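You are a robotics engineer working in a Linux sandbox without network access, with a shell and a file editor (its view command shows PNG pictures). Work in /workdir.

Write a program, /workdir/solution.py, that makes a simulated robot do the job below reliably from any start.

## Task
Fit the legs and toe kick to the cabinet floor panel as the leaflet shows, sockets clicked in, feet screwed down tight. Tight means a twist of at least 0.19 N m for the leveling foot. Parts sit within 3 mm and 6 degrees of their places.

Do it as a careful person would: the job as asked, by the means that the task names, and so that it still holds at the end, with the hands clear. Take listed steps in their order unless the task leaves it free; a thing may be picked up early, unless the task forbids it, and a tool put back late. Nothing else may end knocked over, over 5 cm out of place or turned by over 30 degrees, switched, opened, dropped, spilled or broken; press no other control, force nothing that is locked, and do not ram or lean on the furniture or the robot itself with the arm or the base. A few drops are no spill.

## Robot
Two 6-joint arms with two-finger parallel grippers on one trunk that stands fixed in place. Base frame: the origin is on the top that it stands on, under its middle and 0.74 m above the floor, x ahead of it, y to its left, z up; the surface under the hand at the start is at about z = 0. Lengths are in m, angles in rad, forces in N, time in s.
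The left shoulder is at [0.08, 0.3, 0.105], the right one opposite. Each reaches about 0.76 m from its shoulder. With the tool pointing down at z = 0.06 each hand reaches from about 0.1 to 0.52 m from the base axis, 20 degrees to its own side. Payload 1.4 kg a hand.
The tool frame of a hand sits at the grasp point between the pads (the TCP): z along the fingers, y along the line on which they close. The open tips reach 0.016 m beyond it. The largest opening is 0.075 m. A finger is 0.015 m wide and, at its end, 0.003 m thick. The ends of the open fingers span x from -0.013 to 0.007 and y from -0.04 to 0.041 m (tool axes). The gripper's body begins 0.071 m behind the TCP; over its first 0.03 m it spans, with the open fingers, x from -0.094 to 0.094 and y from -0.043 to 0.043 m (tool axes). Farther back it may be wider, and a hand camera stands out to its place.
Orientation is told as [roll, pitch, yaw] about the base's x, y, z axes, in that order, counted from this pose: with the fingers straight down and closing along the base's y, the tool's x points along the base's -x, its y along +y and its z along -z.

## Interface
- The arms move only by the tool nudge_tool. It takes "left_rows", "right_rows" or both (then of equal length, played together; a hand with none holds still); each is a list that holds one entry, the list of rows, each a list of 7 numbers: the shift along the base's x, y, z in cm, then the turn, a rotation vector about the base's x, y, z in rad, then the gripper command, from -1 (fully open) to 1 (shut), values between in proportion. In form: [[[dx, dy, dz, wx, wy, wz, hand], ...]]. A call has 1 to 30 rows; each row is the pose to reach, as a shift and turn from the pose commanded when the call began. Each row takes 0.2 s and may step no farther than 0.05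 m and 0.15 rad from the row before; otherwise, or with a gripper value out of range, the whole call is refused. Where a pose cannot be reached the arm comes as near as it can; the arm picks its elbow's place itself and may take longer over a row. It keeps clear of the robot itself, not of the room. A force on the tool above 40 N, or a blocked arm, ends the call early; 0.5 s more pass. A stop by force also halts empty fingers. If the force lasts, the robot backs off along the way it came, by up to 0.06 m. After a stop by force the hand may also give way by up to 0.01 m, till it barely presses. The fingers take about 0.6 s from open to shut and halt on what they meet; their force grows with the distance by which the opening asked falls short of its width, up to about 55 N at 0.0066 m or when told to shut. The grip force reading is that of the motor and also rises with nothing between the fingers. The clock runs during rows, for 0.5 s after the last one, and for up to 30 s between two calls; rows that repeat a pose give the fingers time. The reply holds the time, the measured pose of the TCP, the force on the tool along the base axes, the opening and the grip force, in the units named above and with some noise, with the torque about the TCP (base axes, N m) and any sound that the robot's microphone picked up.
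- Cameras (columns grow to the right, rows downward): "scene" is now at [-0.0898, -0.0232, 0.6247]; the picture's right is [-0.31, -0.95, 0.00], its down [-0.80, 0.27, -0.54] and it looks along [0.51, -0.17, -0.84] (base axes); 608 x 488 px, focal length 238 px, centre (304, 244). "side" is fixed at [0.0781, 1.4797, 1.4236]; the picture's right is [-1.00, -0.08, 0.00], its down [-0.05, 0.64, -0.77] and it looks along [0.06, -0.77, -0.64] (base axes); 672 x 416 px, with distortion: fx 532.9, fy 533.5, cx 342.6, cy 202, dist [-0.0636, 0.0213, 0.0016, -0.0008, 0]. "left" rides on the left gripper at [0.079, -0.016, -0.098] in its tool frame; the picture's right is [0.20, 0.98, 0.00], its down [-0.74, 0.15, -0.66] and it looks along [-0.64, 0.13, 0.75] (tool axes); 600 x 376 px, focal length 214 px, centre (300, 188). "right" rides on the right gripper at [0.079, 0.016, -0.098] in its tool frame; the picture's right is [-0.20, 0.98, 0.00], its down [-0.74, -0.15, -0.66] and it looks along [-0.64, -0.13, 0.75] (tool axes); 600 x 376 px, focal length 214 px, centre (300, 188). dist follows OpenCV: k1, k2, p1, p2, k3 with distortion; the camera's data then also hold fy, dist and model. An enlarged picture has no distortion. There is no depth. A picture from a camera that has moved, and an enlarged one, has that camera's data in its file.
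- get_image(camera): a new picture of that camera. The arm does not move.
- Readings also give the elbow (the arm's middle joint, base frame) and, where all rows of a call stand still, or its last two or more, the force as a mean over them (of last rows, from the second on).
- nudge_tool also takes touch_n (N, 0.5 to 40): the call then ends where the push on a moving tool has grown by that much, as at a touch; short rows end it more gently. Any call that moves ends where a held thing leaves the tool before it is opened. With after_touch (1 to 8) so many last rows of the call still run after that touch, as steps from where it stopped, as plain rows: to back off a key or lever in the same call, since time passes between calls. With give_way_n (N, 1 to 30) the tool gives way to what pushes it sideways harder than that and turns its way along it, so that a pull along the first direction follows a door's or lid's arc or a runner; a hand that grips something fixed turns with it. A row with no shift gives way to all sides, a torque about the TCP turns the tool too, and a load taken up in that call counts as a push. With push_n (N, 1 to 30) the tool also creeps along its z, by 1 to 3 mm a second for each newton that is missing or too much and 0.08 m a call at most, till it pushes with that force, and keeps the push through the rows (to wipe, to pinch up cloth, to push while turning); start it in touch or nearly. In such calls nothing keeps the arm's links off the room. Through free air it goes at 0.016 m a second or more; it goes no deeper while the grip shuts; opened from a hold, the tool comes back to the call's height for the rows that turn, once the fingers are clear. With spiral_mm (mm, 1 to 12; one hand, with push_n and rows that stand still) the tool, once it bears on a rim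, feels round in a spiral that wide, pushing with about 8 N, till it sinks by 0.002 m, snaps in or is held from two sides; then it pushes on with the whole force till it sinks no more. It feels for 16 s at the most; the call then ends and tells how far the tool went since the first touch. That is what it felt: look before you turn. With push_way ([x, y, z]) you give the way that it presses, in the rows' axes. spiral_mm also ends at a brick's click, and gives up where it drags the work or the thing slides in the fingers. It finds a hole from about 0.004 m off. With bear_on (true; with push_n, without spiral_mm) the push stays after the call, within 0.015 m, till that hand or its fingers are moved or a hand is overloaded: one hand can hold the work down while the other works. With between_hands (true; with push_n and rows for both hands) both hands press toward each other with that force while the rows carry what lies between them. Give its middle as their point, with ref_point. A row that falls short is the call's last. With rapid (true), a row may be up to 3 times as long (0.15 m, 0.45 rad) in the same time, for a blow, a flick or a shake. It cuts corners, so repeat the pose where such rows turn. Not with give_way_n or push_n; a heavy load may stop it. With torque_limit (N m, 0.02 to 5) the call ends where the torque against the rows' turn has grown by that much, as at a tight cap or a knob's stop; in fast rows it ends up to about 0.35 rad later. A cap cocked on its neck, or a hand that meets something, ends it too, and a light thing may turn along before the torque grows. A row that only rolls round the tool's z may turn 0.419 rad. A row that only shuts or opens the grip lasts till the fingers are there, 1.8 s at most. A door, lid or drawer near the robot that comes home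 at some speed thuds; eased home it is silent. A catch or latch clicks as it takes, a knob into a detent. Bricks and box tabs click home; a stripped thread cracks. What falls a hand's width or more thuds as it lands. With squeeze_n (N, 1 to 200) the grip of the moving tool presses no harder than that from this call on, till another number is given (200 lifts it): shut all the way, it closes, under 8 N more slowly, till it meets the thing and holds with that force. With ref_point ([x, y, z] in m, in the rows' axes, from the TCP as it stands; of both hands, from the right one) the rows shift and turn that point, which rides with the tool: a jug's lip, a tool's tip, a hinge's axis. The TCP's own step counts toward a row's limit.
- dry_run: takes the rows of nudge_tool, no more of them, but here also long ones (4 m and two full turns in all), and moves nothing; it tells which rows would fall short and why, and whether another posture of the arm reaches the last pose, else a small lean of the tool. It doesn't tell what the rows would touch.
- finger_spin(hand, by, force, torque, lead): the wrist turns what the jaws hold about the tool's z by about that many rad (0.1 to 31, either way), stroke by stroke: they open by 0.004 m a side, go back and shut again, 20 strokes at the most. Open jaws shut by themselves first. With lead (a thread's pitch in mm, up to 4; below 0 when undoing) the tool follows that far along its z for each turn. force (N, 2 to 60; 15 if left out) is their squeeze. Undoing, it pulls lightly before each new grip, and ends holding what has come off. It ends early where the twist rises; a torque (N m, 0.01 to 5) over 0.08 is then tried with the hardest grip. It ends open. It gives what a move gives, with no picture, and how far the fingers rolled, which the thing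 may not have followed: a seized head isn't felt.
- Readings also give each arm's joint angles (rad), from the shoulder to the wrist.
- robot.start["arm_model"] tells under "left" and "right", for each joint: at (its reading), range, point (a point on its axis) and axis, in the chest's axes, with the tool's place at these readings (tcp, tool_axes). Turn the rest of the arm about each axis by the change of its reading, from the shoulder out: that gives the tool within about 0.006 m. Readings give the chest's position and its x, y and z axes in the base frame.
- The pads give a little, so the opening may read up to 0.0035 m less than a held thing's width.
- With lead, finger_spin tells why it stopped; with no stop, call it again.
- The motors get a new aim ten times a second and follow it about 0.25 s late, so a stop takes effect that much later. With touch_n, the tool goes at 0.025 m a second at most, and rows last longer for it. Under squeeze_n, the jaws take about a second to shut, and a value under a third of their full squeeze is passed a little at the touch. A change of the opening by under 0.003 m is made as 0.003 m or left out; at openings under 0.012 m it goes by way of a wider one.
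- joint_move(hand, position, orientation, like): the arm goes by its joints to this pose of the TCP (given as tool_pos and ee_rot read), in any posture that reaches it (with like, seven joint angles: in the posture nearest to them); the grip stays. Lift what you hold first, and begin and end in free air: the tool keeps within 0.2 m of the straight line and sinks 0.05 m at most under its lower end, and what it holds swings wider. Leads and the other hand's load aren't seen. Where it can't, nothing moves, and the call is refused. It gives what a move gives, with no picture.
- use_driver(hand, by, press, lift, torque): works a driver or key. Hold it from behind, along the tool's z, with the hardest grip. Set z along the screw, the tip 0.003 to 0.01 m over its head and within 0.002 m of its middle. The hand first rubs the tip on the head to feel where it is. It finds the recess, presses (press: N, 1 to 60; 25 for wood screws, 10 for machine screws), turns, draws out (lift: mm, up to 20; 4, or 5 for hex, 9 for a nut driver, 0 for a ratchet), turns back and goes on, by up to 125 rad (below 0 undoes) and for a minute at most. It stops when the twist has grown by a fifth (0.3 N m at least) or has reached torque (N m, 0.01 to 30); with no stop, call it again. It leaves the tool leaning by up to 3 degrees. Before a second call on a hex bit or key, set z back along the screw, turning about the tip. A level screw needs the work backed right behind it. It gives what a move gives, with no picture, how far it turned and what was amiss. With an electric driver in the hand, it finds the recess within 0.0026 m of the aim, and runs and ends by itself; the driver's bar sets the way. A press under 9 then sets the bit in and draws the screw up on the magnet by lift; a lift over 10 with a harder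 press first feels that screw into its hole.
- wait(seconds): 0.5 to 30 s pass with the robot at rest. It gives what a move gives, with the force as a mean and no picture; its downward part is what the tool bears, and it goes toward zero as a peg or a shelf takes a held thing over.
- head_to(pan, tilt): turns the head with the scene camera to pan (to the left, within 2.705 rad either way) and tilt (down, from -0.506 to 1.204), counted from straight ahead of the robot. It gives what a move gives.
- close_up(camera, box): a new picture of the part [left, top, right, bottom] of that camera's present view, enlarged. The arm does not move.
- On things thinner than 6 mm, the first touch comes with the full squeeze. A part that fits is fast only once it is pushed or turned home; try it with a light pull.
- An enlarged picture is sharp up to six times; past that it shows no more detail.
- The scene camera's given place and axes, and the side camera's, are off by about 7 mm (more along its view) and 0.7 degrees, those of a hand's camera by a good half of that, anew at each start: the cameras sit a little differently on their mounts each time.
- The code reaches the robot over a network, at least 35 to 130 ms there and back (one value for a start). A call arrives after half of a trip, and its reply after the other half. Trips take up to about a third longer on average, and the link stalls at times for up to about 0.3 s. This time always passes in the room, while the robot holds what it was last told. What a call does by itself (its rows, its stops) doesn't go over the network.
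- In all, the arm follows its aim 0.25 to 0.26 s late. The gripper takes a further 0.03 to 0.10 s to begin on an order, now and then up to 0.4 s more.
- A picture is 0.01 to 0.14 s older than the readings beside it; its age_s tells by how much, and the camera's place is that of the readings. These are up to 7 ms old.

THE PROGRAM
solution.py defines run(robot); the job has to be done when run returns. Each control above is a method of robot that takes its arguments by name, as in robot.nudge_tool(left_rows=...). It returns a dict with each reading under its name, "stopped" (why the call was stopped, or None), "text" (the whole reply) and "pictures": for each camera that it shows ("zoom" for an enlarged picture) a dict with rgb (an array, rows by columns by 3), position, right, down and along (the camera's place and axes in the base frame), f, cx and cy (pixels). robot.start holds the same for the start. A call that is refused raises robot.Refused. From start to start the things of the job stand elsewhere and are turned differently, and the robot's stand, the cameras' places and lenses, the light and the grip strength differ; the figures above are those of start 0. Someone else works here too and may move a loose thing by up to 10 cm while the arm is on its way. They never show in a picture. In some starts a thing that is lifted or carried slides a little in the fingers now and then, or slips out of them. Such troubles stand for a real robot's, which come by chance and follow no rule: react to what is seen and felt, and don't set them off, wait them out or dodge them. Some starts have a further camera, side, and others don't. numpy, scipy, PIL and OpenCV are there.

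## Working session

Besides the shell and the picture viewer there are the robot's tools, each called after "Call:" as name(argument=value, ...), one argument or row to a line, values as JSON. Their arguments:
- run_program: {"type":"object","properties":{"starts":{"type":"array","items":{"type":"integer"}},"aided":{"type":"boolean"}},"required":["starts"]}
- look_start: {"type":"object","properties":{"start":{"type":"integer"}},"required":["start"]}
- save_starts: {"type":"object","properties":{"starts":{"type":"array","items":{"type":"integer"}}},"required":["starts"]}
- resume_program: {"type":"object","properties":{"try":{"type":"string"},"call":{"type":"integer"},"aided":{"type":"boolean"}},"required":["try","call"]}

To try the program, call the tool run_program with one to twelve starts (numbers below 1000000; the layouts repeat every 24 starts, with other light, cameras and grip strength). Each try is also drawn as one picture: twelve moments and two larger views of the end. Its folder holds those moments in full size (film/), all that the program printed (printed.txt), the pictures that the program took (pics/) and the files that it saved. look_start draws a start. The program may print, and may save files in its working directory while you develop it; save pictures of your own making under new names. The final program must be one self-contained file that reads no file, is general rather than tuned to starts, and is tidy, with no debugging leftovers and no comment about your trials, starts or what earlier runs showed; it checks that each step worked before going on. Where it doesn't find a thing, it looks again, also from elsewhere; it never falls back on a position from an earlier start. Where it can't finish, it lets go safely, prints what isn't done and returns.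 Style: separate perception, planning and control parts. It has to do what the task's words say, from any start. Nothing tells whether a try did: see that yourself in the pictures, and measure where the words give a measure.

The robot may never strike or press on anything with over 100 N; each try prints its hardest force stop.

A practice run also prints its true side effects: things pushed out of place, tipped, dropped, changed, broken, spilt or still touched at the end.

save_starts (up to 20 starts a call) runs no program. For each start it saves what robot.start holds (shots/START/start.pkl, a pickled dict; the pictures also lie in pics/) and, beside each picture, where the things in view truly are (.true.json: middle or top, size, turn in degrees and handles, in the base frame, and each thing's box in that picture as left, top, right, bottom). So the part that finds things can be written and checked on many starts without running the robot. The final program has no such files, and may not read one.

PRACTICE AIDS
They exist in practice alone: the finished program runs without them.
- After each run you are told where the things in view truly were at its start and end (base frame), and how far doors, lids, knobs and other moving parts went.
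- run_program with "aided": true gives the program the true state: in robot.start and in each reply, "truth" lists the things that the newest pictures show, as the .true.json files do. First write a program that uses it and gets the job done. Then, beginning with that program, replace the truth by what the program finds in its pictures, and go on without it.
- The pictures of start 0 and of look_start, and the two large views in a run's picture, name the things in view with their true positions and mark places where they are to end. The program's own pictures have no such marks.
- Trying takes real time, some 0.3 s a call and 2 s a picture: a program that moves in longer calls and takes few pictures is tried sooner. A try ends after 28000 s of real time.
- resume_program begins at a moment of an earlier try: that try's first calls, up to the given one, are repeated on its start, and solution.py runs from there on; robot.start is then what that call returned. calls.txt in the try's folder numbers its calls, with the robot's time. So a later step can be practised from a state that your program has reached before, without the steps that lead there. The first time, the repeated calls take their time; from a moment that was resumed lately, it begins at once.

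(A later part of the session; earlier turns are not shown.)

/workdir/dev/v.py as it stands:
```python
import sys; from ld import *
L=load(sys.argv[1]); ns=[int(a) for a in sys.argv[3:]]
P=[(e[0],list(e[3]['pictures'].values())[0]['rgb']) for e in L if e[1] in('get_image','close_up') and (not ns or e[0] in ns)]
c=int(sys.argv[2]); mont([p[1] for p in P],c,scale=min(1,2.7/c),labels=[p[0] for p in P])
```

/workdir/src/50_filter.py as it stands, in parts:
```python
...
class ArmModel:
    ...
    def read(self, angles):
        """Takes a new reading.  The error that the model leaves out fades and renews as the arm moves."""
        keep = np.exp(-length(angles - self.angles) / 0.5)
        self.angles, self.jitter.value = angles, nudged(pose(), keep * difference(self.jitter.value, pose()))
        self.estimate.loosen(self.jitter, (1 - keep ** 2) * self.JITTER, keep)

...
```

Call:
run_program(
  starts=[196,197,198,199,200,201,202,204,205,208,210,251],
)

```text
start 196: the program ran to its end; ended at 1472 s after 865 calls; force stops 0; side effects: none; picture: runs/078_start196/film.png
truly, at the start (base frame, m): leg post middle [0.21, -0.425, 0.057], turned -90.0 degrees; leg post middle [0.28, -0.425, 0.057], turned -90.0 degrees; leg post middle [0.35, -0.425, 0.057], turned -90.0 degrees; leg post middle [0.42, -0.425, 0.057], turned -90.0 degrees; kick board clip middle [0.416, 0.161, 0.015], turned -111.0 degrees; kick board clip middle [0.358, 0.249, 0.015], turned -103.0 degrees; toe kick board middle [0.365, 0.08, 0.042], turned 0.0 degrees; leg socket middle [0.102, 0.151, 0.019], turned -109.0 degrees; leveling foot middle [0.104, -0.498, 0.02], turned -105.0 degrees; leg socket middle [0.196, 0.205, 0.019], turned -66.0 degrees; leveling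 foot middle [0.182, -0.575, 0.02], turned -96.0 degrees; leg socket middle [0.292, 0.165, 0.019], turned -68.0 degrees; leveling foot middle [0.379, -0.508, 0.02], turned -69.0 degrees; leg socket middle [0.264, 0.291, 0.019], turned -72.0 degrees; leveling foot middle [0.294, -0.634, 0.02], turned -103.0 degrees; screw box middle [0.358, -0.891, 0.238], turned -86.0 degrees
truly, at the end (base frame, m): leg post middle [0.225, -0.305, 0.075], turned -32.0 degrees; leg post middle [0.225, -0.035, 0.075], turned 25.0 degrees; leg post middle [0.356, -0.305, 0.075], turned -29.0 degrees; leg post middle [0.355, -0.035, 0.075], turned -27.0 degrees; kick board clip middle [0.37, -0.305, 0.038], turned -90.0 degrees; kick board clip middle [0.37, -0.035, 0.038], turned -90.0 degrees; toe kick board middle [0.4, -0.17, 0.062], turned 90.0 degrees; leg socket middle [0.355, -0.305, 0.027], turned 89.0 degrees; leveling foot middle [0.225, -0.305, 0.124], turned 32.0 degrees; leg socket middle [0.225, -0.305, 0.027], turned 29.0 degrees; leveling foot middle [0.355, -0.035, 0.124], turned 33.0 degrees; leg socket middle [0.225, -0.035, 0.027], turned -153.0 degrees; leveling foot middle [0.357, -0.305, 0.124], turned 6.0 degrees; leg socket middle [0.355, -0.035, 0.027], turned -89.0 degrees; leveling foot middle [0.225, -0.035, 0.124], turned -38.0 degrees; cabinet floor panel middle [0.3, -0.17, 0.009], turned -90.0 degrees
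Setback: the kick board clip is not where it was
All parts are fitted and the feet are tight.

start 197: the program ran to its end; ended at 1510 s after 876 calls; force stops 0; side effects: none; picture: runs/078_start197/film.png
truly, at the start (base frame, m): leg post middle [0.21, -0.425, 0.057], turned -90.0 degrees; leg post middle [0.28, -0.425, 0.057], turned -90.0 degrees; leg post middle [0.35, -0.425, 0.057], turned -90.0 degrees; leg post middle [0.42, -0.425, 0.057], turned -90.0 degrees; kick board clip middle [0.478, 0.166, 0.015], turned -56.0 degrees; kick board clip middle [0.413, 0.293, 0.015], turned -86.0 degrees; toe kick board middle [0.365, 0.08, 0.042], turned 0.0 degrees; leg socket middle [0.101, 0.083, 0.019], turned -59.0 degrees; leveling foot middle [0.103, -0.48, 0.02], turned -83.0 degrees; leg socket middle [0.192, 0.189, 0.019], turned -78.0 degrees; leveling foot middle [0.152, -0.577, 0.02], turned -52.0 degrees; leg socket middle [0.293, 0.154, 0.019], turned -87.0 degrees; leveling foot middle [0.31, -0.519, 0.02], turned -88.0 degrees; leg socket middle [0.29, 0.234, 0.019], turned -75.0 degrees; leveling foot middle [0.36, -0.615, 0.02], turned -52.0 degrees; screw box middle [0.358, -0.891, 0.238], turned -86.0 degrees
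truly, at the end (base frame, m): leg post middle [0.225, -0.305, 0.075], turned -95.0 degrees; leg post middle [0.225, -0.035, 0.075], turned 25.0 degrees; leg post middle [0.355, -0.305, 0.075], turned -85.0 degrees; leg post middle [0.355, -0.035, 0.075], turned -27.0 degrees; kick board clip middle [0.369, -0.305, 0.038], turned -91.0 degrees; kick board clip middle [0.369, -0.035, 0.038], turned -90.0 degrees; toe kick board middle [0.4, -0.169, 0.062], turned 90.0 degrees; leg socket middle [0.355, -0.305, 0.027], turned 31.0 degrees; leveling foot middle [0.225, -0.305, 0.124], turned 54.0 degrees; leg socket middle [0.225, -0.305, 0.027], turned 147.0 degrees; leveling foot middle [0.225, -0.035, 0.124], turned 3.0 degrees; leg socket middle [0.355, -0.035, 0.027], turned -151.0 degrees; leveling foot middle [0.355, -0.035, 0.124], turned 68.0 degrees; leg socket middle [0.225, -0.035, 0.027], turned -93.0 degrees; leveling foot middle [0.355, -0.305, 0.124], turned -55.0 degrees; cabinet floor panel middle [0.3, -0.17, 0.009], turned -90.0 degrees
Setback: the leg socket is not where it was
Setback: the fingers don't get round the leg socket
All parts are fitted and the feet are tight.

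start 198: the program ran to its end; ended at 1455 s after 852 calls; force stops 0; side effects: none; picture: runs/078_start198/film.png
truly, at the start (base frame, m): leg post middle [0.21, -0.425, 0.057], turned -90.0 degrees; leg post middle [0.28, -0.425, 0.057], turned -90.0 degrees; leg post middle [0.35, -0.425, 0.057], turned -90.0 degrees; leg post middle [0.42, -0.425, 0.057], turned -90.0 degrees; kick board clip middle [0.402, 0.17, 0.015], turned -79.0 degrees; kick board clip middle [0.522, 0.169, 0.015], turned -97.0 degrees; toe kick board middle [0.365, 0.08, 0.042], turned 0.0 degrees; leg socket middle [0.119, 0.058, 0.019], turned -67.0 degrees; leveling foot middle [0.131, -0.515, 0.02], turned -74.0 degrees; leg socket middle [0.208, 0.187, 0.019], turned -92.0 degrees; leveling foot middle [0.21, -0.545, 0.02], turned -84.0 degrees; leg socket middle [0.292, 0.165, 0.019], turned -68.0 degrees; leveling foot middle [0.382, -0.514, 0.02], turned -79.0 degrees; leg socket middle [0.206, 0.288, 0.019], turned -91.0 degrees; leveling foot middle [0.392, -0.628, 0.02], turned -45.0 degrees; screw box middle [0.358, -0.891, 0.238], turned -86.0 degrees
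truly, at the end (base frame, m): leg post middle [0.226, -0.305, 0.075], turned 22.0 degrees; leg post middle [0.225, -0.035, 0.075], turned -33.0 degrees; leg post middle [0.355, -0.035, 0.075], turned -27.0 degrees; leg post middle [0.355, -0.305, 0.075], turned -86.0 degrees; kick board clip middle [0.37, -0.035, 0.038], turned -90.0 degrees; kick board clip middle [0.37, -0.305, 0.038], turned -90.0 degrees; toe kick board middle [0.4, -0.17, 0.062], turned 90.0 degrees; leg socket middle [0.355, -0.305, 0.027], turned 150.0 degrees; leveling foot middle [0.226, -0.306, 0.125], turned 39.0 degrees; leg socket middle [0.225, -0.305, 0.027], turned -97.0 degrees; leveling foot middle [0.355, -0.035, 0.124], turned 19.0 degrees; leg socket middle [0.225, -0.035, 0.027], turned -151.0 degrees; leveling foot middle [0.356, -0.305, 0.124], turned -15.0 degrees; leg socket middle [0.355, -0.035, 0.027], turned -91.0 degrees; leveling foot middle [0.225, -0.035, 0.124], turned 45.0 degrees; cabinet floor panel middle [0.3, -0.17, 0.009], turned -90.0 degrees
All parts are fitted and the feet are tight.

start 199: the program ran to its end; ended at 1479 s after 946 calls; force stops 0; side effects: none; picture: runs/078_start199/film.png
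truly, at the start (base frame, m): leg post middle [0.21, -0.425, 0.057], turned -90.0 degrees; leg post middle [0.28, -0.425, 0.057], turned -90.0 degrees; leg post middle [0.35, -0.425, 0.057], turned -90.0 degrees; leg post middle [0.42, -0.425, 0.057], turned -90.0 degrees; kick board clip middle [0.417, 0.158, 0.015], turned -105.0 degrees; kick board clip middle [0.392, 0.277, 0.015], turned -66.0 degrees; toe kick board middle [0.365, 0.08, 0.042], turned 0.0 degrees; leg socket middle [0.142, 0.145, 0.019], turned -81.0 degrees; leveling foot middle [0.084, -0.439, 0.02], turned -98.0 degrees; leg socket middle [0.146, 0.232, 0.019], turned -89.0 degrees; leveling foot middle [0.158, -0.538, 0.02], turned -62.0 degrees; leg socket middle [0.271, 0.161, 0.019], turned -96.0 degrees; leveling foot middle [0.334, -0.511, 0.02], turned -86.0 degrees; leg socket middle [0.24, 0.274, 0.019], turned -34.0 degrees; leveling foot middle [0.254, -0.642, 0.02], turned -35.0 degrees; screw box middle [0.358, -0.891, 0.238], turned -86.0 degrees
truly, at the end (base frame, m): leg post middle [0.225, -0.306, 0.075], turned -32.0 degrees; leg post middle [0.225, -0.036, 0.075], turned -35.0 degrees; leg post middle [0.355, -0.305, 0.075], turned -86.0 degrees; leg post middle [0.355, -0.035, 0.075], turned -26.0 degrees; kick board clip middle [0.37, -0.305, 0.038], turned -90.0 degrees; kick board clip middle [0.37, -0.035, 0.038], turned -90.0 degrees; toe kick board middle [0.4, -0.171, 0.062], turned 90.0 degrees; leg socket middle [0.355, -0.305, 0.027], turned 150.0 degrees; leveling foot middle [0.225, -0.305, 0.124], turned -127.0 degrees; leg socket middle [0.225, -0.305, 0.027], turned -152.0 degrees; leveling foot middle [0.355, -0.305, 0.124], turned 42.0 degrees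; leg socket middle [0.225, -0.035, 0.027], turned -94.0 degrees; leveling foot middle [0.355, -0.035, 0.124], turned 45.0 degrees; leg socket middle [0.355, -0.035, 0.027], turned -150.0 degrees; leveling foot middle [0.225, -0.036, 0.124], turned 32.0 degrees; cabinet floor panel middle [0.3, -0.17, 0.009], turned -90.0 degrees
Setback: no hand can do this with the leg socket
Setback: the arm would meet the robot's body
All parts are fitted and the feet are tight.

start 200: the program ran to its end; ended at 1434 s after 863 calls; force stops 0; side effects: none; picture: runs/078_start200/film.png
truly, at the start (base frame, m): leg post middle [0.21, -0.425, 0.057], turned -90.0 degrees; leg post middle [0.28, -0.425, 0.057], turned -90.0 degrees; leg post middle [0.35, -0.425, 0.057], turned -90.0 degrees; leg post middle [0.42, -0.425, 0.057], turned -90.0 degrees; kick board clip middle [0.477, 0.172, 0.015], turned -71.0 degrees; kick board clip middle [0.414, 0.269, 0.015], turned -85.0 degrees; toe kick board middle [0.365, 0.08, 0.042], turned 0.0 degrees; leg socket middle [0.096, 0.077, 0.019], turned -124.0 degrees; leveling foot middle [0.098, -0.506, 0.02], turned -97.0 degrees; leg socket middle [0.177, 0.17, 0.019], turned -74.0 degrees; leveling foot middle [0.125, -0.611, 0.02], turned -70.0 degrees; leg socket middle [0.292, 0.165, 0.019], turned -68.0 degrees; leveling foot middle [0.335, -0.507, 0.02], turned -70.0 degrees; leg socket middle [0.191, 0.287, 0.019], turned -68.0 degrees; leveling foot middle [0.392, -0.634, 0.02], turned -50.0 degrees; screw box middle [0.358, -0.891, 0.238], turned -86.0 degrees
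truly, at the end (base frame, m): leg post middle [0.226, -0.305, 0.075], turned -29.0 degrees; leg post middle [0.225, -0.035, 0.075], turned 26.0 degrees; leg post middle [0.356, -0.304, 0.075], turned -27.0 degrees; leg post middle [0.355, -0.034, 0.075], turned -29.0 degrees; kick board clip middle [0.371, -0.304, 0.038], turned -90.0 degrees; kick board clip middle [0.369, -0.034, 0.038], turned -90.0 degrees; toe kick board middle [0.4, -0.167, 0.062], turned 90.0 degrees; leg socket middle [0.226, -0.305, 0.027], turned -149.0 degrees; leveling foot middle [0.226, -0.305, 0.124], turned 46.0 degrees; leg socket middle [0.354, -0.034, 0.027], turned -150.0 degrees; leveling foot middle [0.225, -0.035, 0.124], turned -10.0 degrees; leg socket middle [0.356, -0.304, 0.027], turned -151.0 degrees; leveling foot middle [0.355, -0.034, 0.124], turned 52.0 degrees; leg socket middle [0.224, -0.035, 0.027], turned -91.0 degrees; leveling foot middle [0.356, -0.304, 0.124], turned -36.0 degrees; cabinet floor panel middle [0.3, -0.169, 0.009], turned -90.0 degrees
Setback: the leaflet can't be found
Setback: the leg socket is not where it was
All parts are fitted and the feet are tight.

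start 201: the program ran to its end; ended at 1397 s after 892 calls; force stops 0; side effects: none; picture: runs/078_start201/film.png
truly, at the start (base frame, m): leg post middle [0.16, -0.475, 0.057], turned -90.0 degrees; leg post middle [0.23, -0.475, 0.057], turned -90.0 degrees; leg post middle [0.3, -0.475, 0.057], turned -90.0 degrees; leg post middle [0.37, -0.475, 0.057], turned -90.0 degrees; kick board clip middle [0.473, 0.103, 0.015], turned -97.0 degrees; kick board clip middle [0.371, 0.113, 0.015], turned -117.0 degrees; toe kick board middle [0.315, 0.03, 0.042], turned 0.0 degrees; leg socket middle [0.149, 0.117, 0.019], turned -98.0 degrees; leveling foot middle [0.093, -0.539, 0.02], turned -75.0 degrees; leveling foot middle [0.076, -0.668, 0.02], turned -103.0 degrees; leg socket middle [0.237, 0.104, 0.019], turned -71.0 degrees; leveling foot middle [0.266, -0.563, 0.02], turned -69.0 degrees; leveling foot middle [0.177, -0.64, 0.02], turned -53.0 degrees; cabinet base leaflet middle [0.537, -0.306, 0.133], turned -84.0 degrees; cabinet floor panel middle [0.25, -0.22, 0.009], turned -90.0 degrees
truly, at the end (base frame, m): leg post middle [0.175, -0.355, 0.075], turned -155.0 degrees; leg post middle [0.175, -0.085, 0.075], turned 27.0 degrees; leg post middle [0.305, -0.355, 0.075], turned -89.0 degrees; leg post middle [0.305, -0.085, 0.075], turned -26.0 degrees; kick board clip middle [0.32, -0.355, 0.038], turned -90.0 degrees; kick board clip middle [0.32, -0.085, 0.038], turned -90.0 degrees; toe kick board middle [0.35, -0.22, 0.062], turned 90.0 degrees; leg socket middle [0.305, -0.085, 0.027], turned -150.0 degrees; leveling foot middle [0.175, -0.085, 0.124], turned 83.0 degrees; leveling foot middle [0.175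, -0.355, 0.124], turned 29.0 degrees; leg socket middle [0.305, -0.355, 0.027], turned -91.0 degrees; leveling foot middle [0.305, -0.085, 0.124], turned 100.0 degrees; leg socket middle [0.175, -0.085, 0.027], turned -90.0 degrees; leveling foot middle [0.305, -0.355, 0.124], turned -59.0 degrees; cabinet floor panel middle [0.25, -0.22, 0.009], turned -90.0 degrees; cabinet base leaflet middle [0.537, -0.306, 0.133], turned -84.0 degrees
All parts are fitted and the feet are tight.

start 202: the program ran to its end; ended at 1370 s after 823 calls; force stops 0; side effects: none; picture: runs/078_start202/film.png
truly, at the start (base frame, m): leg post middle [0.21, -0.425, 0.057], turned -90.0 degrees; leg post middle [0.28, -0.425, 0.057], turned -90.0 degrees; leg post middle [0.35, -0.425, 0.057], turned -90.0 degrees; leg post middle [0.42, -0.425, 0.057], turned -90.0 degrees; kick board clip middle [0.376, 0.167, 0.015], turned -72.0 degrees; kick board clip middle [0.431, 0.29, 0.015], turned -126.0 degrees; toe kick board middle [0.352, 0.081, 0.042], turned 0.0 degrees; leg socket middle [0.099, 0.122, 0.019], turned -60.0 degrees; leveling foot middle [0.132, -0.45, 0.02], turned -68.0 degrees; leg socket middle [0.183, 0.211, 0.019], turned -87.0 degrees; leveling foot middle [0.169, -0.639, 0.02], turned -65.0 degrees; leg socket middle [0.276, 0.161, 0.019], turned -78.0 degrees; leveling foot middle [0.339, -0.512, 0.02], turned -87.0 degrees; leg socket middle [0.292, 0.255, 0.019], turned -39.0 degrees; leveling foot middle [0.367, -0.596, 0.02], turned -44.0 degrees; screw box middle [0.358, -0.891, 0.238], turned -86.0 degrees
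truly, at the end (base frame, m): leg post middle [0.225, -0.305, 0.075], turned 26.0 degrees; leg post middle [0.225, -0.035, 0.075], turned -32.0 degrees; leg post middle [0.355, -0.305, 0.075], turned -87.0 degrees; leg post middle [0.356, -0.035, 0.075], turned -28.0 degrees; kick board clip middle [0.37, -0.304, 0.038], turned -90.0 degrees; kick board clip middle [0.37, -0.035, 0.038], turned -90.0 degrees; toe kick board middle [0.4, -0.169, 0.062], turned 90.0 degrees; leg socket middle [0.355, -0.305, 0.027], turned -31.0 degrees; leveling foot middle [0.225, -0.305, 0.124], turned -47.0 degrees; leg socket middle [0.225, -0.305, 0.027], turned 30.0 degrees; leveling foot middle [0.225, -0.035, 0.124], turned -7.0 degrees; leg socket middle [0.225, -0.035, 0.027], turned -91.0 degrees; leveling foot middle [0.356, -0.035, 0.124], turned 14.0 degrees; leg socket middle [0.355, -0.035, 0.027], turned -91.0 degrees; leveling foot middle [0.355, -0.305, 0.124], turned -56.0 degrees; cabinet floor panel middle [0.3, -0.17, 0.009], turned -90.0 degrees
All parts are fitted and the feet are tight.

start 204: the simulator could not run this start; take another

start 205: the program ran to its end; ended at 1461 s after 901 calls; force stops 0; side effects: none; picture: runs/078_start205/film.png
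truly, at the start (base frame, m): leg post middle [0.16, -0.475, 0.057], turned -90.0 degrees; leg post middle [0.23, -0.475, 0.057], turned -90.0 degrees; leg post middle [0.3, -0.475, 0.057], turned -90.0 degrees; leg post middle [0.37, -0.475, 0.057], turned -90.0 degrees; kick board clip middle [0.455, 0.108, 0.015], turned -90.0 degrees; kick board clip middle [0.309, 0.221, 0.015], turned -114.0 degrees; toe kick board middle [0.315, 0.03, 0.042], turned 0.0 degrees; leg socket middle [0.135, 0.103, 0.019], turned -75.0 degrees; leveling foot middle [0.063, -0.488, 0.02], turned -101.0 degrees; leg socket middle [0.032, 0.125, 0.019], turned -95.0 degrees; leveling foot middle [0.126, -0.616, 0.02], turned -91.0 degrees; leg socket middle [0.253, 0.101, 0.019], turned -86.0 degrees; leveling foot middle [0.294, -0.568, 0.02], turned -92.0 degrees; leg socket middle [0.137, 0.193, 0.019], turned -55.0 degrees; leveling foot middle [0.29, -0.666, 0.02], turned -72.0 degrees; cabinet base leaflet middle [0.56, -0.306, 0.133], turned -94.0 degrees
truly, at the end (base frame, m): leg post middle [0.175, -0.355, 0.075], turned -94.0 degrees; leg post middle [0.174, -0.086, 0.075], turned 30.0 degrees; leg post middle [0.305, -0.355, 0.075], turned -87.0 degrees; leg post middle [0.304, -0.085, 0.075], turned -28.0 degrees; kick board clip middle [0.32, -0.355, 0.038], turned -90.0 degrees; kick board clip middle [0.319, -0.085, 0.038], turned -90.0 degrees; toe kick board middle [0.35, -0.22, 0.062], turned 90.0 degrees; leg socket middle [0.304, -0.085, 0.027], turned -91.0 degrees; leveling foot middle [0.175, -0.355, 0.124], turned -3.0 degrees; leg socket middle [0.174, -0.085, 0.027], turned -90.0 degrees; leveling foot middle [0.174, -0.085, 0.124], turned -15.0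 degrees; leg socket middle [0.305, -0.355, 0.027], turned -150.0 degrees; leveling foot middle [0.305, -0.085, 0.124], turned 9.0 degrees; leg socket middle [0.175, -0.355, 0.027], turned 29.0 degrees; leveling foot middle [0.305, -0.355, 0.124], turned -34.0 degrees; cabinet floor panel middle [0.249, -0.22, 0.009], turned -90.0 degrees
Setback: the toe kick board doesn't sit in its place
All parts are fitted and the feet are tight.

start 208: the program ran to its end; ended at 1420 s after 900 calls; force stops 0; side effects: none; picture: runs/078_start208/film.png
truly, at the start (base frame, m): leg post middle [0.16, -0.475, 0.057], turned -90.0 degrees; leg post middle [0.23, -0.475, 0.057], turned -90.0 degrees; leg post middle [0.3, -0.475, 0.057], turned -90.0 degrees; leg post middle [0.37, -0.475, 0.057], turned -90.0 degrees; kick board clip middle [0.363, 0.116, 0.015], turned -63.0 degrees; kick board clip middle [0.305, 0.253, 0.015], turned -99.0 degrees; toe kick board middle [0.315, 0.03, 0.042], turned 0.0 degrees; leg socket middle [0.141, 0.096, 0.019], turned -102.0 degrees; leveling foot middle [0.139, -0.574, 0.02], turned -91.0 degrees; leg socket middle [0.037, 0.129, 0.019], turned -78.0 degrees; leveling foot middle [0.027, -0.514, 0.02], turned -108.0 degrees; leg socket middle [0.226, 0.106, 0.019], turned -69.0 degrees; leveling foot middle [0.276, -0.562, 0.02], turned -80.0 degrees; leg socket middle [0.196, 0.195, 0.019], turned -36.0 degrees; leveling foot middle [0.335, -0.666, 0.02], turned -59.0 degrees; cabinet base leaflet middle [0.554, -0.342, 0.133], turned -86.0 degrees
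truly, at the end (base frame, m): leg post middle [0.173, -0.355, 0.075], turned 28.0 degrees; leg post middle [0.177, -0.085, 0.075], turned 25.0 degrees; leg post middle [0.306, -0.086, 0.075], turned -29.0 degrees; leg post middle [0.305, -0.355, 0.075], turned -90.0 degrees; kick board clip middle [0.319, -0.355, 0.038], turned -90.0 degrees; kick board clip middle [0.321, -0.085, 0.038], turned -90.0 degrees; toe kick board middle [0.35, -0.222, 0.062], turned 90.0 degrees; leg socket middle [0.176, -0.085, 0.027], turned -91.0 degrees; leveling foot middle [0.177, -0.085, 0.125], turned 13.0 degrees; leg socket middle [0.174, -0.355, 0.027], turned 148.0 degrees; leveling foot middle [0.172, -0.356, 0.124], turned 60.0 degrees; leg socket middle [0.304, -0.356, 0.027], turned -90.0 degrees; leveling foot middle [0.306, -0.086, 0.124], turned 47.0 degrees; leg socket middle [0.306, -0.086, 0.027], turned -90.0 degrees; leveling foot middle [0.305, -0.355, 0.124], turned -16.0 degrees; cabinet floor panel middle [0.25, -0.22, 0.009], turned -90.0 degrees
Setback: the panel is not where it was
All parts are fitted and the feet are tight.

start 210: the program ran to its end; ended at 1470 s after 892 calls; force stops 0; side effects: none; picture: runs/078_start210/film.png
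truly, at the start (base frame, m): leg post middle [0.16, -0.475, 0.057], turned -90.0 degrees; leg post middle [0.23, -0.475, 0.057], turned -90.0 degrees; leg post middle [0.3, -0.475, 0.057], turned -90.0 degrees; leg post middle [0.37, -0.475, 0.057], turned -90.0 degrees; kick board clip middle [0.358, 0.113, 0.015], turned -115.0 degrees; kick board clip middle [0.411, 0.21, 0.015], turned -103.0 degrees; toe kick board middle [0.315, 0.03, 0.042], turned 0.0 degrees; leg socket middle [0.147, 0.112, 0.019], turned -76.0 degrees; leveling foot middle [0.103, -0.56, 0.02], turned -127.0 degrees; leg socket middle [0.053, 0.12, 0.019], turned -115.0 degrees; leveling foot middle [0.147, -0.65, 0.02], turned -85.0 degrees; leg socket middle [0.248, 0.111, 0.019], turned -66.0 degrees; leveling foot middle [0.344, -0.592, 0.02], turned -68.0 degrees; leg socket middle [0.243, 0.192, 0.019], turned -82.0 degrees; leveling foot middle [0.221, -0.677, 0.02], turned -84.0 degrees; cabinet base leaflet middle [0.551, -0.255, 0.133], turned -95.0 degrees
truly, at the end (base frame, m): leg post middle [0.174, -0.355, 0.075], turned -95.0 degrees; leg post middle [0.305, -0.085, 0.075], turned -27.0 degrees; leg post middle [0.175, -0.085, 0.075], turned 28.0 degrees; leg post middle [0.304, -0.355, 0.075], turned -86.0 degrees; kick board clip middle [0.319, -0.355, 0.038], turned -90.0 degrees; kick board clip middle [0.319, -0.085, 0.038], turned -90.0 degrees; toe kick board middle [0.35, -0.22, 0.062], turned 90.0 degrees; leg socket middle [0.305, -0.085, 0.027], turned -91.0 degrees; leveling foot middle [0.174, -0.355, 0.124], turned -41.0 degrees; leg socket middle [0.304, -0.355, 0.027], turned -30.0 degrees; leveling foot middle [0.175, -0.085, 0.124], turned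 3.0 degrees; leg socket middle [0.175, -0.085, 0.027], turned -92.0 degrees; leveling foot middle [0.305, -0.085, 0.124], turned 16.0 degrees; leg socket middle [0.174, -0.355, 0.027], turned 149.0 degrees; leveling foot middle [0.304, -0.355, 0.124], turned -60.0 degrees; cabinet floor panel middle [0.249, -0.22, 0.009], turned -90.0 degrees
All parts are fitted and the feet are tight.

start 251: the program ran to its end; ended at 1452 s after 875 calls; force stops 0; side effects: none; picture: runs/078_start251/film.png
truly, at the start (base frame, m): leg post middle [0.21, -0.225, 0.057], turned -90.0 degrees; leg post middle [0.28, -0.225, 0.057], turned -90.0 degrees; leg post middle [0.35, -0.225, 0.057], turned -90.0 degrees; leg post middle [0.42, -0.225, 0.057], turned -90.0 degrees; kick board clip middle [0.356, 0.35, 0.015], turned -95.0 degrees; kick board clip middle [0.39, 0.475, 0.015], turned -87.0 degrees; toe kick board middle [0.365, 0.28, 0.042], turned 0.0 degrees; leg socket middle [0.183, 0.339, 0.019], turned -100.0 degrees; leveling foot middle [0.13, -0.222, 0.02], turned -91.0 degrees; leg socket middle [0.196, 0.488, 0.019], turned -44.0 degrees; leveling foot middle [0.206, -0.321, 0.02], turned -100.0 degrees; leg socket middle [0.27, 0.369, 0.019], turned -83.0 degrees; leveling foot middle [0.412, -0.33, 0.02], turned -113.0 degrees; leg socket middle [0.294, 0.469, 0.019], turned -59.0 degrees; cabinet floor panel middle [0.3, 0.03, 0.009], turned -90.0 degrees; cabinet base leaflet middle [0.595, -0.024, 0.133], turned -92.0 degrees
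truly, at the end (base frame, m): leg post middle [0.355, 0.165, 0.075], turned -27.0 degrees; leg post middle [0.224, -0.105, 0.075], turned -31.0 degrees; leg post middle [0.354, -0.105, 0.075], turned -88.0 degrees; leg post middle [0.224, 0.165, 0.075], turned 24.0 degrees; kick board clip middle [0.369, -0.105, 0.038], turned -90.0 degrees; kick board clip middle [0.369, 0.165, 0.038], turned -90.0 degrees; toe kick board middle [0.399, 0.029, 0.062], turned -90.0 degrees; leg socket middle [0.224, -0.105, 0.027], turned 90.0 degrees; leveling foot middle [0.224, -0.105, 0.124], turned 62.0 degrees; leg socket middle [0.354, 0.165, 0.027], turned -90.0 degrees; leveling foot middle [0.224, 0.165, 0.124], turned -78.0 degrees; leg socket middle [0.224, 0.165, 0.027], turned -152.0 degrees; leveling foot middle [0.355, 0.165, 0.124], turned -96.0 degrees; leg socket middle [0.354, -0.105, 0.027], turned 150.0 degrees; leveling foot middle [0.354, -0.105, 0.124], turned -52.0 degrees; screw box middle [0.358, -0.691, 0.238], turned -86.0 degrees
All parts are fitted and the feet are tight.
```

```bash
cd /workdir; cp -r src src_bak_11; grep -cE "REFUSED" runs/078_start*/out.txt | sed 's/runs.078_start//; s/.out.txt//' | tr '\n' ' '; echo; grep -c leant runs/078_start*/out.txt | grep -v ":0"; grep -E "CARRY|SETB|REFUSED|ANCHOR" runs/078_start199/out.txt | grep -B12 -A8 "no hand" | cut -c1-150; for r in 200 208; do echo $r; awk '/CARRY.*toe kick/{p=1} p; /FITTED toe/{if(p) exit}' runs/078_start$r/out.txt | awk '/pushed/{q=1} q' | grep -E "pushed|lined|end |FITTED|track (toe|floor)|MOVED" | cut -c1-150; done
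```

```text
196:3 197:5 198:0 199:6 200:0 201:4 202:1 205:1 208:9 210:2 251:1 
[48 151s] CARRY left leg socket [0.23 0.28 0.  ] [ 0.35 -0.03  0.01] True 3.356937961035489 [ 4.36 -9.36 49.87]
[77 219s] CARRY right leg socket [0.13 0.15 0.  ] [ 0.36 -0.3   0.01] True 3.8725978998405033 [ 15.69 -15.69  89.  ]
[106 314s] CARRY left leg socket [ 0.26  0.16 -0.  ] [ 0.22 -0.03  0.01] True 3.0408046582977217 [ 0.  0. 40.]
[143 398s] CARRY left leg socket [ 0.13  0.23 -0.  ] [ 0.1 -0.1  0. ] False 9.262085987862898 [-1.75  9.9  19.95]
[147 402s] SETBACK no hand can do this with the leg socket 
[153 405s] CARRY left leg socket [ 0.13  0.23 -0.  ] [ 0.1 -0.1  0. ] False 10.026586840866603 [-1.75  9.9  19.95]
[164 412s] SETBACK the arm would meet the robot's body 
[170 417s] CARRY left leg socket [ 0.13  0.23 -0.  ] [ 0.1  -0.06  0.  ] False 12.087943263685935 [-1.75 19.95  9.9 ]
[172 418s]   move left t 281.3 tool [138.1 233.   88.5] lead [-2  1  0  1 -1 -1] F [-0.3, 0.3, 0.2] T [-0.03, 0.01, 0.0] w 0.0644 ANCHOR 
[193 451s] CARRY right leg socket [ 0.1  -0.06  0.  ] [ 0.23 -0.3   0.01] True 4.1198898547443825 [ 0.  0. 10.]
[223 530s] CARRY left kick board clip [ 0.37  0.28 -0.  ] [ 0.35 -0.03  0.02] True 7.954678455019179 [ -1.75  -9.9  -19.95]
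[252 600s] CARRY left kick board clip [ 0.4   0.17 -0.  ] [ 0.1  -0.08  0.  ] False 12.101771646903856 [ 0.  0. 20.]
[272 642s] CARRY right kick board clip [ 0.1  -0.08  0.  ] [ 0.36 -0.3   0.02] True 7.3513849157512485 [ 0.  0. 20.]
200
[439 1057s]    pushed 8 [-1.26  1.3  -1.17 -1.23  1.87 -0.41] 
[440 1058s]     track toe kick board q 0.79 n 147 s 1.9 d 0.43 [ 389 -161   24] True 
[441 1061s]     track toe kick board q 0.89 n 103 s 1.5 d 0.43 [ 389 -161   24] True 
[441 1061s]    end -0.25 [0.97 0.37]
[442 1063s]     track floor panel q 0.85 n 58 s 1.8 d 0.21 [ 291 -164    0] True 
[442 1063s]     track toe kick board q 0.86 n 70 s 3.8 d 0.17 [ 389 -161   25] True 
[443 1065s]     track floor panel q 0.87 n 58 s 1.6 d 0.21 [ 291 -164    0] True 
[443 1065s]     track toe kick board q 0.86 n 70 s 1.3 d 0.17 [ 390 -161   24] True 
[443 1065s]    lined up [ 0.03  0.48 -0.93 -3.49  2.03 -0.42] 
[448 1078s]     track toe kick board q 0.83 n 220 s 0.8 d 0.27 [ 390 -161   25] True 
[449 1079s]     track toe kick board q 0.84 n 75 s 1.2 d 0.27 [ 390 -161   25] True 
[449 1079s]    end 0.0 [0.91 0.51]
[452 1085s]     track toe kick board q 0.83 n 88 s 2.0 d 0.41 [ 389 -161   24] True 
[453 1086s]     track toe kick board q 0.82 n 86 s 3.2 d 0.41 [ 389 -161   24] True 
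[453 1086s]    end 0.25 [0.85 0.4 ]
[453 1087s] FITTED toe kick board [ 0.02  1.07 -0.92 -0.15 48.11  0.72] 
208
[471 1075s]    pushed 8 [-2.25 -0.65 -1.15 -2.45  7.98  1.79] 
[472 1077s]     track floor panel q 0.73 n 159 s 4.9 d 0.43 [ 224 -219    1] True 
[472 1077s]     track toe kick board q 0.77 n 145 s 2.9 d 0.43 [ 321 -221   26] True 
[473 1081s]     track toe kick board q 0.91 n 93 s 3.3 d 0.43 [ 322 -222   25] True 
[473 1081s]    end 0.0 [0.96 0.37]
[474 1083s]     track floor panel q 0.86 n 62 s 0.7 d 0.22 [ 224 -219    1] True 
[474 1083s]     track toe kick board q 0.88 n 70 s 2.2 d 0.18 [ 321 -221   25] True 
[475 1086s]     track floor panel q 0.88 n 61 s 0.3 d 0.22 [ 224 -219    1] True 
[475 1086s]     track toe kick board q 0.88 n 70 s 0.6 d 0.18 [ 321 -221   25] True 
[475 1086s]    lined up [-1.57  0.1  -0.77  1.12  5.94  3.27] 
[480 1099s]     track toe kick board q 0.87 n 260 s 2.4 d 0.27 [ 322 -223   24] True 
[481 1100s]     track toe kick board q 0.91 n 71 s 6.8 d 0.27 [ 322 -222   24] True 
[481 1100s]    end 0.0 [0.97 0.31]
[483 1104s]     track toe kick board q 0.85 n 245 s 4.0 d 0.30 [ 322 -223   24] True 
[484 1106s]     track toe kick board q 0.89 n 85 s 1.5 d 0.30 [ 322 -222   24] True 
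[484 1106s]    end 0.0 [0.97 0.28]
[484 1106s] FITTED toe kick board [-0.83 -1.35 -1.46 -0.78 53.47 -0.33] 
```

```bash
cd /workdir; sed -n '/^\[447 /,/^\[453 1087/p' runs/078_start200/out.txt | cut -c1-120; cd dev; python v.py 078_start200 2 448 449 452 453
```

```text
[447 1077s]   move right t 757.8 tool [ 348.1 -299.7  162.7] lead [  308   615  -572   485  -353 -1136] F [3.8, -0.3, 0.
[448 1078s]     track leg post q 0.72 n 136 s 7.8 d 0.21 [ 350 -299   22] True 
[448 1078s]     track toe kick board q 0.83 n 220 s 0.8 d 0.27 [ 390 -161   25] True 
[449 1079s]     track leg post q 0.77 n 121 s 2.4 d 0.21 [ 350 -298   22] True 
[449 1079s]     track toe kick board q 0.84 n 75 s 1.2 d 0.27 [ 390 -161   25] True 
[449 1079s]    end 0.0 [0.91 0.51]
[450 1082s]   move right t 761.0 tool [ 188.3 -453.4  196.4] lead [ 859   24  217 -537   -7 -114] F [3.2, -0.7, 0.2] T [
[451 1084s]   move left t 763.8 tool [237.7 153.7 164.8] lead [-1331  -227    20   -82    41 -1046] F [-2.4, 2.8, -3.4] 
[452 1085s]     track leg post q 0.65 n 95 s 1.9 d 0.32 [342 -29  23] True 
[452 1085s]     track toe kick board q 0.83 n 88 s 2.0 d 0.41 [ 389 -161   24] True 
[453 1086s]     track toe kick board q 0.82 n 86 s 3.2 d 0.41 [ 389 -161   24] True 
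[453 1086s]    end 0.25 [0.85 0.4 ]
[453 1087s] FITTED toe kick board [ 0.02  1.07 -0.92 -0.15 48.11  0.72] 
```

View /workdir/pics/a.png

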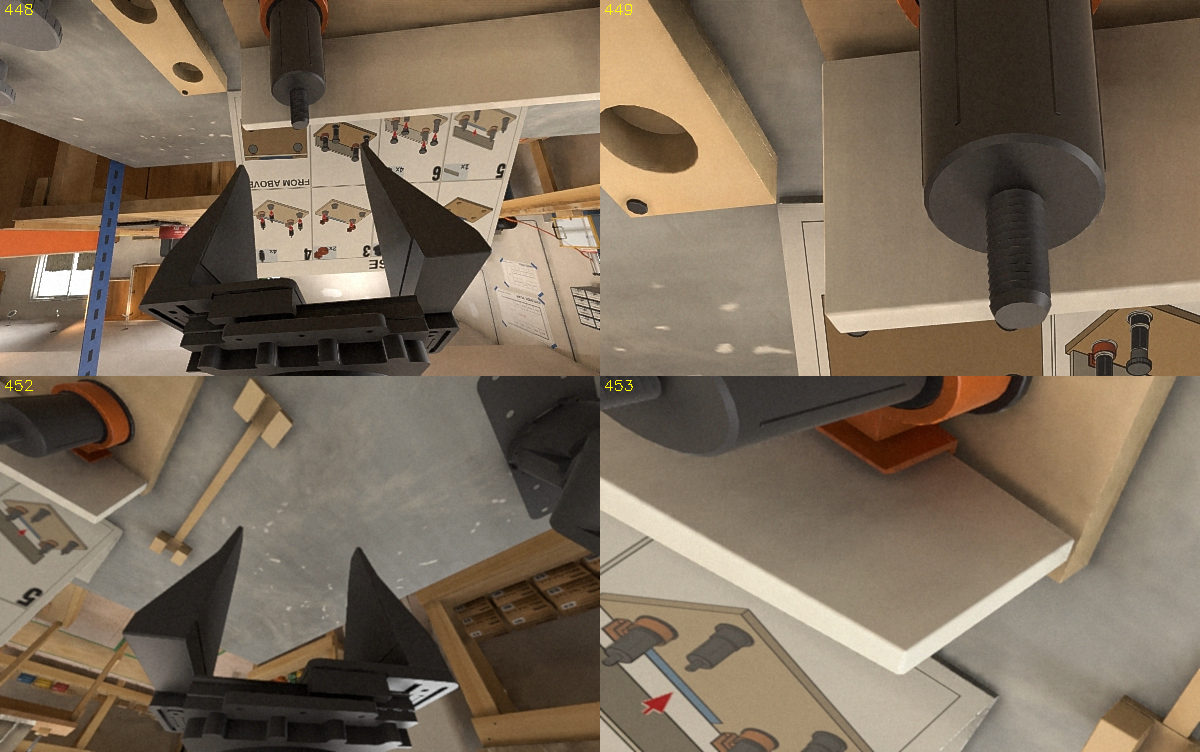

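```bash
cd /workdir/dev; cat > bt.py <<'E'
TRUE={'073':{203:0,227:0,186:-1,187:-.8,188:0,189:-1.3,190:0,191:-1,192:-.2,193:0,194:.2,195:1},'078':{196:0,197:1,198:0,199:-1,200:2,201:0,202:.8,205:0,208:-1.2,210:0,251:-1}}
TRUE={f'{b}_start{s}':v for b,d in TRUE.items() for s,v in d.items()}
E
cat > y.py <<'E'
import re,numpy as np
from bt import TRUE
E=[]
for run,t in TRUE.items():
    L=open(f'/workdir/runs/{run}/out.txt').read()
    f=[float(m.split()[1]) for m in re.findall(r'FITTED toe kick board \[(.*?)\]',L)]
    l=[float(m.split()[1]) for m in re.findall(r'lined up \[(.*?)\]',L)]
    print(run[-3:],t,f,l); E.append(f[-1]-t)
print(np.mean(E),np.std(E))
E
python y.py; sed -n 1,290p ../src/40_vision.py | sed -n '/^class EdgeFit/,/def best_spin/p'; grep -n "^def line_edge" -A22 ../src/10*.py;  grep -n "    def edges" -A14 ../src/10*.py
```

```text
203 0 [-1.98, -0.27] [-0.56, -1.71, -2.27, -1.43, -0.37]
227 0 [0.4] [-1.3, 1.43, -0.14]
186 -1 [-0.82] [-1.66, -1.5, -0.75]
187 -0.8 [-0.51] [-1.25, -0.24]
188 0 [0.1] [-2.16, -1.52, -1.63, -0.65]
189 -1.3 [-1.26] [0.29]
190 0 [1.58, 0.31] [2.33, 0.29, 1.54, -0.26]
191 -1 [-1.07] [0.62]
192 -0.2 [-0.45] [4.42, 0.66]
193 0 [0.2] [-3.72, -2.38, -0.42]
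194 0.2 [0.28] [-2.15, -1.5, -0.12]
195 1 [0.26] [-1.18, -2.1, -0.13]
196 0 [-0.71] [-0.32]
197 1 [0.26] [-0.81, -0.04]
198 0 [0.27] [-2.05, -1.76, -1.77, -0.55]
199 -1 [-0.81] [-1.07, 1.0, 1.1, 0.77]
200 2 [1.07] [0.48]
201 0 [-0.33] [-0.49]
202 0.8 [-0.48] [-2.25, -1.14, -0.32]
205 0 [-1.54, -1.09] [-0.05, -1.68, -0.35]
208 -1.2 [-1.35] [0.1]
210 0 [-0.31] [-1.34, -1.67, -0.46]
251 -1 [-0.15] [-0.96, 1.28, 2.01, 2.52]
-0.17217391304347823 0.5208183904598702
class EdgeFit:
    """Fits one shape to one picture.  Blockers are (shape, pose, margin) of what may stand in front of it."""

    def __init__(self, picture, shape, blockers=()):
        self.picture, self.shape, self.blockers = picture, shape, blockers

    def unblocked(self, points):
        seen = self.picture.shows(points)
        for shape, frame, margin in self.blockers:
            if not seen.any():
                break
            middle = apply(frame, shape.middle)[0]
            if length(np.cross(points[seen], middle) / length(points[seen])[:, None]).min() < shape.radius + margin:
                back = inverse(frame)
                seen[seen] = ~shape.hides(back[:3, 3], apply(back, points[seen]), margin)
        return seen

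    def edges(self, frame, most=260):
        edges = self.shape.edges_from(inverse(frame)[:3, 3])
        edges = edges[self.unblocked(apply(frame, edges[:, :3]))]
        return edges[np.linspace(0, len(edges) - 1, min(most, len(edges))).astype(int)]

    def quality(self, frame, blur=1.0):
        edges = self.edges(frame)
        return (self.picture.agreement(frame[None], edges, blur).mean(), len(edges)) if len(edges) else (0.0, 0)

    def gradients(self, frame, points, normals):
        """How far each sample moves along its normal, in pixels, per unit step of the pose."""
        sideways = np.c_[normals, -(normals * points[:, :2]).sum(axis=1) / points[:, 2]]
        sideways *= self.picture.focal / points[:, 2:]
        return np.c_[sideways, np.cross(points - frame[:3, 3], sideways)]

    def search(self, guess, spread, keep=4):
        """Promising poses within the prior, by sampling it ever more finely."""
        edges = self.edges(guess, 120)
        points, _, along = self.picture.trace(guess, edges)
        gradients = self.gradients(guess, points, np.c_[along[:, 1], -along[:, 0]])
        blur = np.sqrt(np.mean(np.sum(gradients @ spread * gradients, axis=1)))
        if blur < 1.0:
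            return [guess]
        random, root, width = np.random.default_rng(0), np.linalg.cholesky(spread), 1.2
        parents, count = np.zeros((1, 6)), int(np.clip(150 * blur, 400, 2500))
        while True:
            draws = parents[np.arange(count) % len(parents)]
            draws[len(parents):] += width * random.normal(size=(count - len(parents), 6))
            level = float(np.clip(np.round(0.3 * blur * width), 1, 8))
            scores = self.picture.agreement(nudged(guess, draws @ root.T), edges, level).mean(axis=1)
            parents = draws[np.argsort(0.002 * np.sum(draws ** 2, axis=1) - scores)[:count // 16]]
            width *= 0.55
            if blur * width < 0.6:
                break
        chosen = []
        for step in parents @ root.T:
            if len(chosen) < keep and all(np.abs(gradients @ (step - other)).mean() > 1.5 for other in chosen):
                chosen.append(step)
        return [nudged(guess, step) for step in chosen]

    def refine(self, frame, guess, spread):
        prior = np.linalg.inv(spread)
        for reach in (5, 3, 2):
            edges = self.edges(frame)
            if len(edges) < 12:
                return None
            points, pixels, along = self.picture.trace(frame, edges)
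            normals, offsets = self.picture.crossings(pixels, along, reach)
            gradients = self.gradients(frame, points, normals)
            noise = (0.4 ** 2 + (0.15 * MM * self.picture.focal / points[:, 2]) ** 2) * max(1.0, len(edges) / 40)
            away, step = difference(frame, guess), np.zeros(6)
            for _ in range(4):
                errors = offsets - (gradients @ step)[:, None]
                errors = errors[np.arange(len(edges)), np.abs(errors).argmin(axis=1)]
                weights = 1 / (1 + (errors / (0.45 * reach)) ** 2) ** 2 / noise
                errors = np.where(np.isfinite(errors), errors, 0)
                information, pull = (gradients.T * weights) @ gradients, gradients.T @ (weights * errors)
                change = np.linalg.solve(information + prior, pull - prior @ (away + step))
                step += change
            frame = nudged(frame, step)
        away = difference(frame, guess)
        return Match(frame, information, pull - information @ change, *self.quality(frame), away @ prior @ away)

    def best(self, guess, spread):
        if len(self.edges(guess)) < 12:
            return None
        spread = spread + variances([0.02 * MM] * 3, [0.01 * DEG] * 3)
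        matches = [self.refine(start, guess, spread) for start in [guess] + self.search(guess, spread)]
        return max(filter(None, matches), key=lambda match: match.merit, default=None)

    def best_spin(self, frame, period):
127:def line_edge(start, end, spacing=4 * MM):
128-    start, run = np.asarray(start, float), np.subtract(end, start)
129-    count = max(2, int(round(length(run) / spacing)))
130-    along = (np.arange(count) + 0.5) / count
131-    return np.c_[start + along[:, None] * run, np.tile(run / length(run), (count, 1))]
132-
133-
134-def loop_edge(corners, spacing=4 * MM):
135-    return np.vstack([line_edge(corners[i - 1], corners[i], spacing) for i in range(len(corners))])
136-
137-
138-def rectangle(x0, x1, y0, y1, z):
139-    return np.array([(x0, y0, z), (x1, y0, z), (x1, y1, z), (x0, y1, z)])
140-
141-
142-class Solid:
143-    """A convex body, for telling what hides what."""
144-
145-    def __init__(self, corners):
146-        self.corners = np.asarray(corners, float)
147-        self.planes = np.unique(np.round(ConvexHull(self.corners).equations, 6), axis=0)
148-
149-    def hides(self, eye, points, margin):
194:    def edges(self, spacing=4 * MM):
195-        uprights = [line_edge(a, b, spacing) for a, b in zip(self.corners[:4], self.corners[4:])]
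196-        return np.vstack([loop_edge(self.corners[:4], spacing), loop_edge(self.corners[4:], spacing)] + uprights)
197-
198-    def skin(self):
199-        return np.vstack([self.corners, self.edges(0.015)[:, :3]])
200-
201-
202-class Shape:
203-    """A part's solids and the edges that show in a picture, in the part's own frame."""
204-
205-    def __init__(self, solids, edges=(), outlined=()):
206-        self.solids, self.edges, self.outlined = solids, np.vstack([np.zeros((0, 6)), *edges]), outlined
207-        self.corners = np.vstack([self.edges[:, :3]] + [solid.corners for solid in solids])
208-        self.middle = (self.corners.min(axis=0) + self.corners.max(axis=0)) / 2
--
217:    def edges_from(self, eye):
218-        edges = np.vstack([self.edges] + [cylinder.outline(eye) for cylinder in self.outlined])
219-        return edges[~self.hides(eye, edges[:, :3], -0.1 * MM)]
220-
221-    def distance(self, points):
222-        return np.min([solid.distance(points) for solid in self.solids], axis=0)
223-
224-    def skin(self):
225-        return np.vstack([solid.skin() for solid in self.solids])
```

```bash
cd /workdir; sed -n '/^\[153 /,/^\[172 /p' runs/078_start199/out.txt | grep -vE "track|try" | sed -E 's/ F \[.* w / w /' | cut -c1-170; sed -n 162,166p runs/078_start199/calls.txt | cut -c1-200; grep -B9 "get round" runs/078_start197/out.txt | grep -vE "try" | cut -c1-200;  grep -A30 "get round" runs/078_start197/out.txt | grep -E "track leg socket|CARRY|pick|MOVED" | cut -c1-150 | head; grep -B12 "panel is not" runs/078_start208/out.txt | cut -c1-150
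```

```text
[153 405s] CARRY left leg socket [ 0.13  0.23 -0.  ] [ 0.1 -0.1  0. ] False 10.026586840866603 [-1.75  9.9  19.95]
[154 406s]   move left t 272.1 tool [134.  227.8 109.7] lead [  60    6 -144  156  112  155] w 0.0644  
[155 407s]   move left t 273.1 tool [133.4 232.3  86.3] lead [ -37    4  -72   62  -93 -174] w 0.0644  
[157 408s] spin leg socket 0 
[163 411s]   move left t 276.8 tool [133.3 234.1  69.4] lead [  4  -6 -53  61  -1   7] w 0.0644  
[164 412s] SETBACK the arm would meet the robot's body 
[165 413s]   move left t 278.0 tool [152.3 219.8  97.5] lead [ -52  -66  185 -102    0  -49] w 0.0644  
[165 413s] checkpoint 165 []
[170 417s] CARRY left leg socket [ 0.13  0.23 -0.  ] [ 0.1  -0.06  0.  ] False 12.087943263685935 [-1.75 19.95  9.9 ]
[171 417s]   move left t 280.5 tool [138.  233.2  88.5] lead [  66 -100  -22  -36   32  253] w 0.0644  
[172 418s]   move left t 281.3 tool [138.1 233.   88.5] lead [-2  1  0  1 -1 -1] w 0.0644 ANCHOR 
162 273.8 s dry_run
163 276.8 s nudge_tool
164 278.0 s nudge_tool
165 279.4 s dry_run
166 279.4 s dry_run
[170 475s]     track floor panel q 0.83 n 65 s 2.5 d 0.47 [ 290 -173    1] True 
[170 475s]     track leg socket q 0.80 n 139 s 11.8 d 0.18 [184 187   0] True 
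[170 475s]     track kick board clip q 0.80 n 118 s 11.3 d 0.30 [394 290   1] True 
[171 478s]   move right t 319.2 tool [181.8 188.2  44.8] lead [  0   8 -61  57  -4  -3] F [4.2, 6.7, 5.4] T [-0.66, -0.13, 0.12] w 0.0639  
[171 478s] pick miss [-0.2  -0.36  6.51 -2.03 -1.95 -1.76] [-0.99 -1.02  5.24 -5.83  1.81  0.91]
[172 480s]   move right t 322.4 tool [182.7 189.4  44.7] lead [  0   1  24 -24   2   1] F [4.9, 11.0, 10.5] T [-1.26, -0.33, 0.1] w 0.0639  
[172 480s] pick miss [ 0.69  0.84  6.33  6.97 -1.82 -1.43] [-0.51 -0.43  9.68 -2.34  0.9   0.2 ]
[173 483s]   move right t 325.5 tool [182.5 187.8  44.8] lead [  0  15  20 -33  -2  -1] F [5.2, 11.4, 9.9] T [-1.11, -0.28, 0.09] w 0.0639  
[173 483s] pick miss [ 0.5  -0.7   6.49  7.13 -4.64 -1.84] [-0.16 -0.92 14.22  1.22 -1.42 -0.73]
[173 483s] SETBACK the fingers don't get round the leg socket 
[175 484s] CARRY right leg socket [ 0.18  0.19 -0.  ] [ 0.21 -0.31  0.01] True 6.295401728598393 [  6.98 -19.18  39.59]
[177 487s]     track leg socket q 0.80 n 143 s 5.1 d 0.18 [183 188   1] True 
[178 488s]     track leg socket q 0.80 n 143 s 2.3 d 0.18 [183 187   0] True 
[181 492s]     track leg socket q 0.82 n 142 s 5.4 d 0.16 [184 187   0] True 
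[182 494s] pick miss [-0.43  0.76 -1.42 -2.99  0.22  0.24] [ -0.47  -1.32  -5.03 -14.29   3.24   0.67]
[188 508s]     track leg socket q 0.71 n 106 s 1.8 d 0.15 [ 217 -304   54] True 
[188 508s]     track leg socket q 0.74 n 145 s 7.3 d 0.23 [ 344 -310    8] True 
[189 509s]     track leg socket q 0.79 n 106 s 1.2 d 0.15 [ 217 -303   54] True 
[763 2106s]   move right t 1243.3 tool [   7.8 -514.    37.2] lead [ -1   3   8 -11  -1   0] F [0.4, -0.5, 2.6] T [0.12, -0.06, 0.02] w 0.0526  
[763 2106s] gripped 0.0526 0.054
[764 2107s]   move right t 1244.5 tool [   8.4 -512.9   72.9] lead [  -5   34  133 -180   -2   -3] F [-1.6, -0.3, -4.2] T [-0.11, -0.01, 0.01] w 0.052
[768 2111s]   move right t 1248.6 tool [ 161.8 -426.9  180.1] lead [-778  296  236 -273  398 1116] F [-0.1, -1.6, -1.8] T [-0.05, 0.01, -0.09] w 0.052
[769 2113s]   move right t 1250.8 tool [ 160.6 -367.2  203.4] lead [-112   88   65 -204  337  769] F [1.9, 0.5, -0.6] T [-0.12, 0.0, -0.09] w 0.0526  
[770 2114s]   move right t 1251.6 tool [ 142.1 -350.9  189.9] lead [ 199  116 -105  -60  147  277] F [-0.2, -1.4, 3.4] T [-0.01, 0.04, 0.0] w 0.0526  
[771 2114s]     track floor panel q 0.09 n 59 s 1.3 d 0.34 [ 227 -219    1] False 
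[771 2114s]     track leveling foot q 0.66 n 78 s 1.5 d 0.15 [ 145 -350  153] True 
[771 2114s]     track leg post q 0.09 n 144 s 8.8 d 0.25 [ 147 -355   23] False 
[771 2115s]     track leveling foot q 0.28 n 94 s 18.1 d 0.39 [282 -83 106] False 
[772 2115s]     track leveling foot q 0.67 n 78 s 0.3 d 0.15 [ 145 -350  153] True 
[772 2115s]     track leg post q 0.50 n 82 s 17.6 d 0.25 [ 150 -350   23] True 
[772 2116s] SETBACK the panel is not where it was 
```

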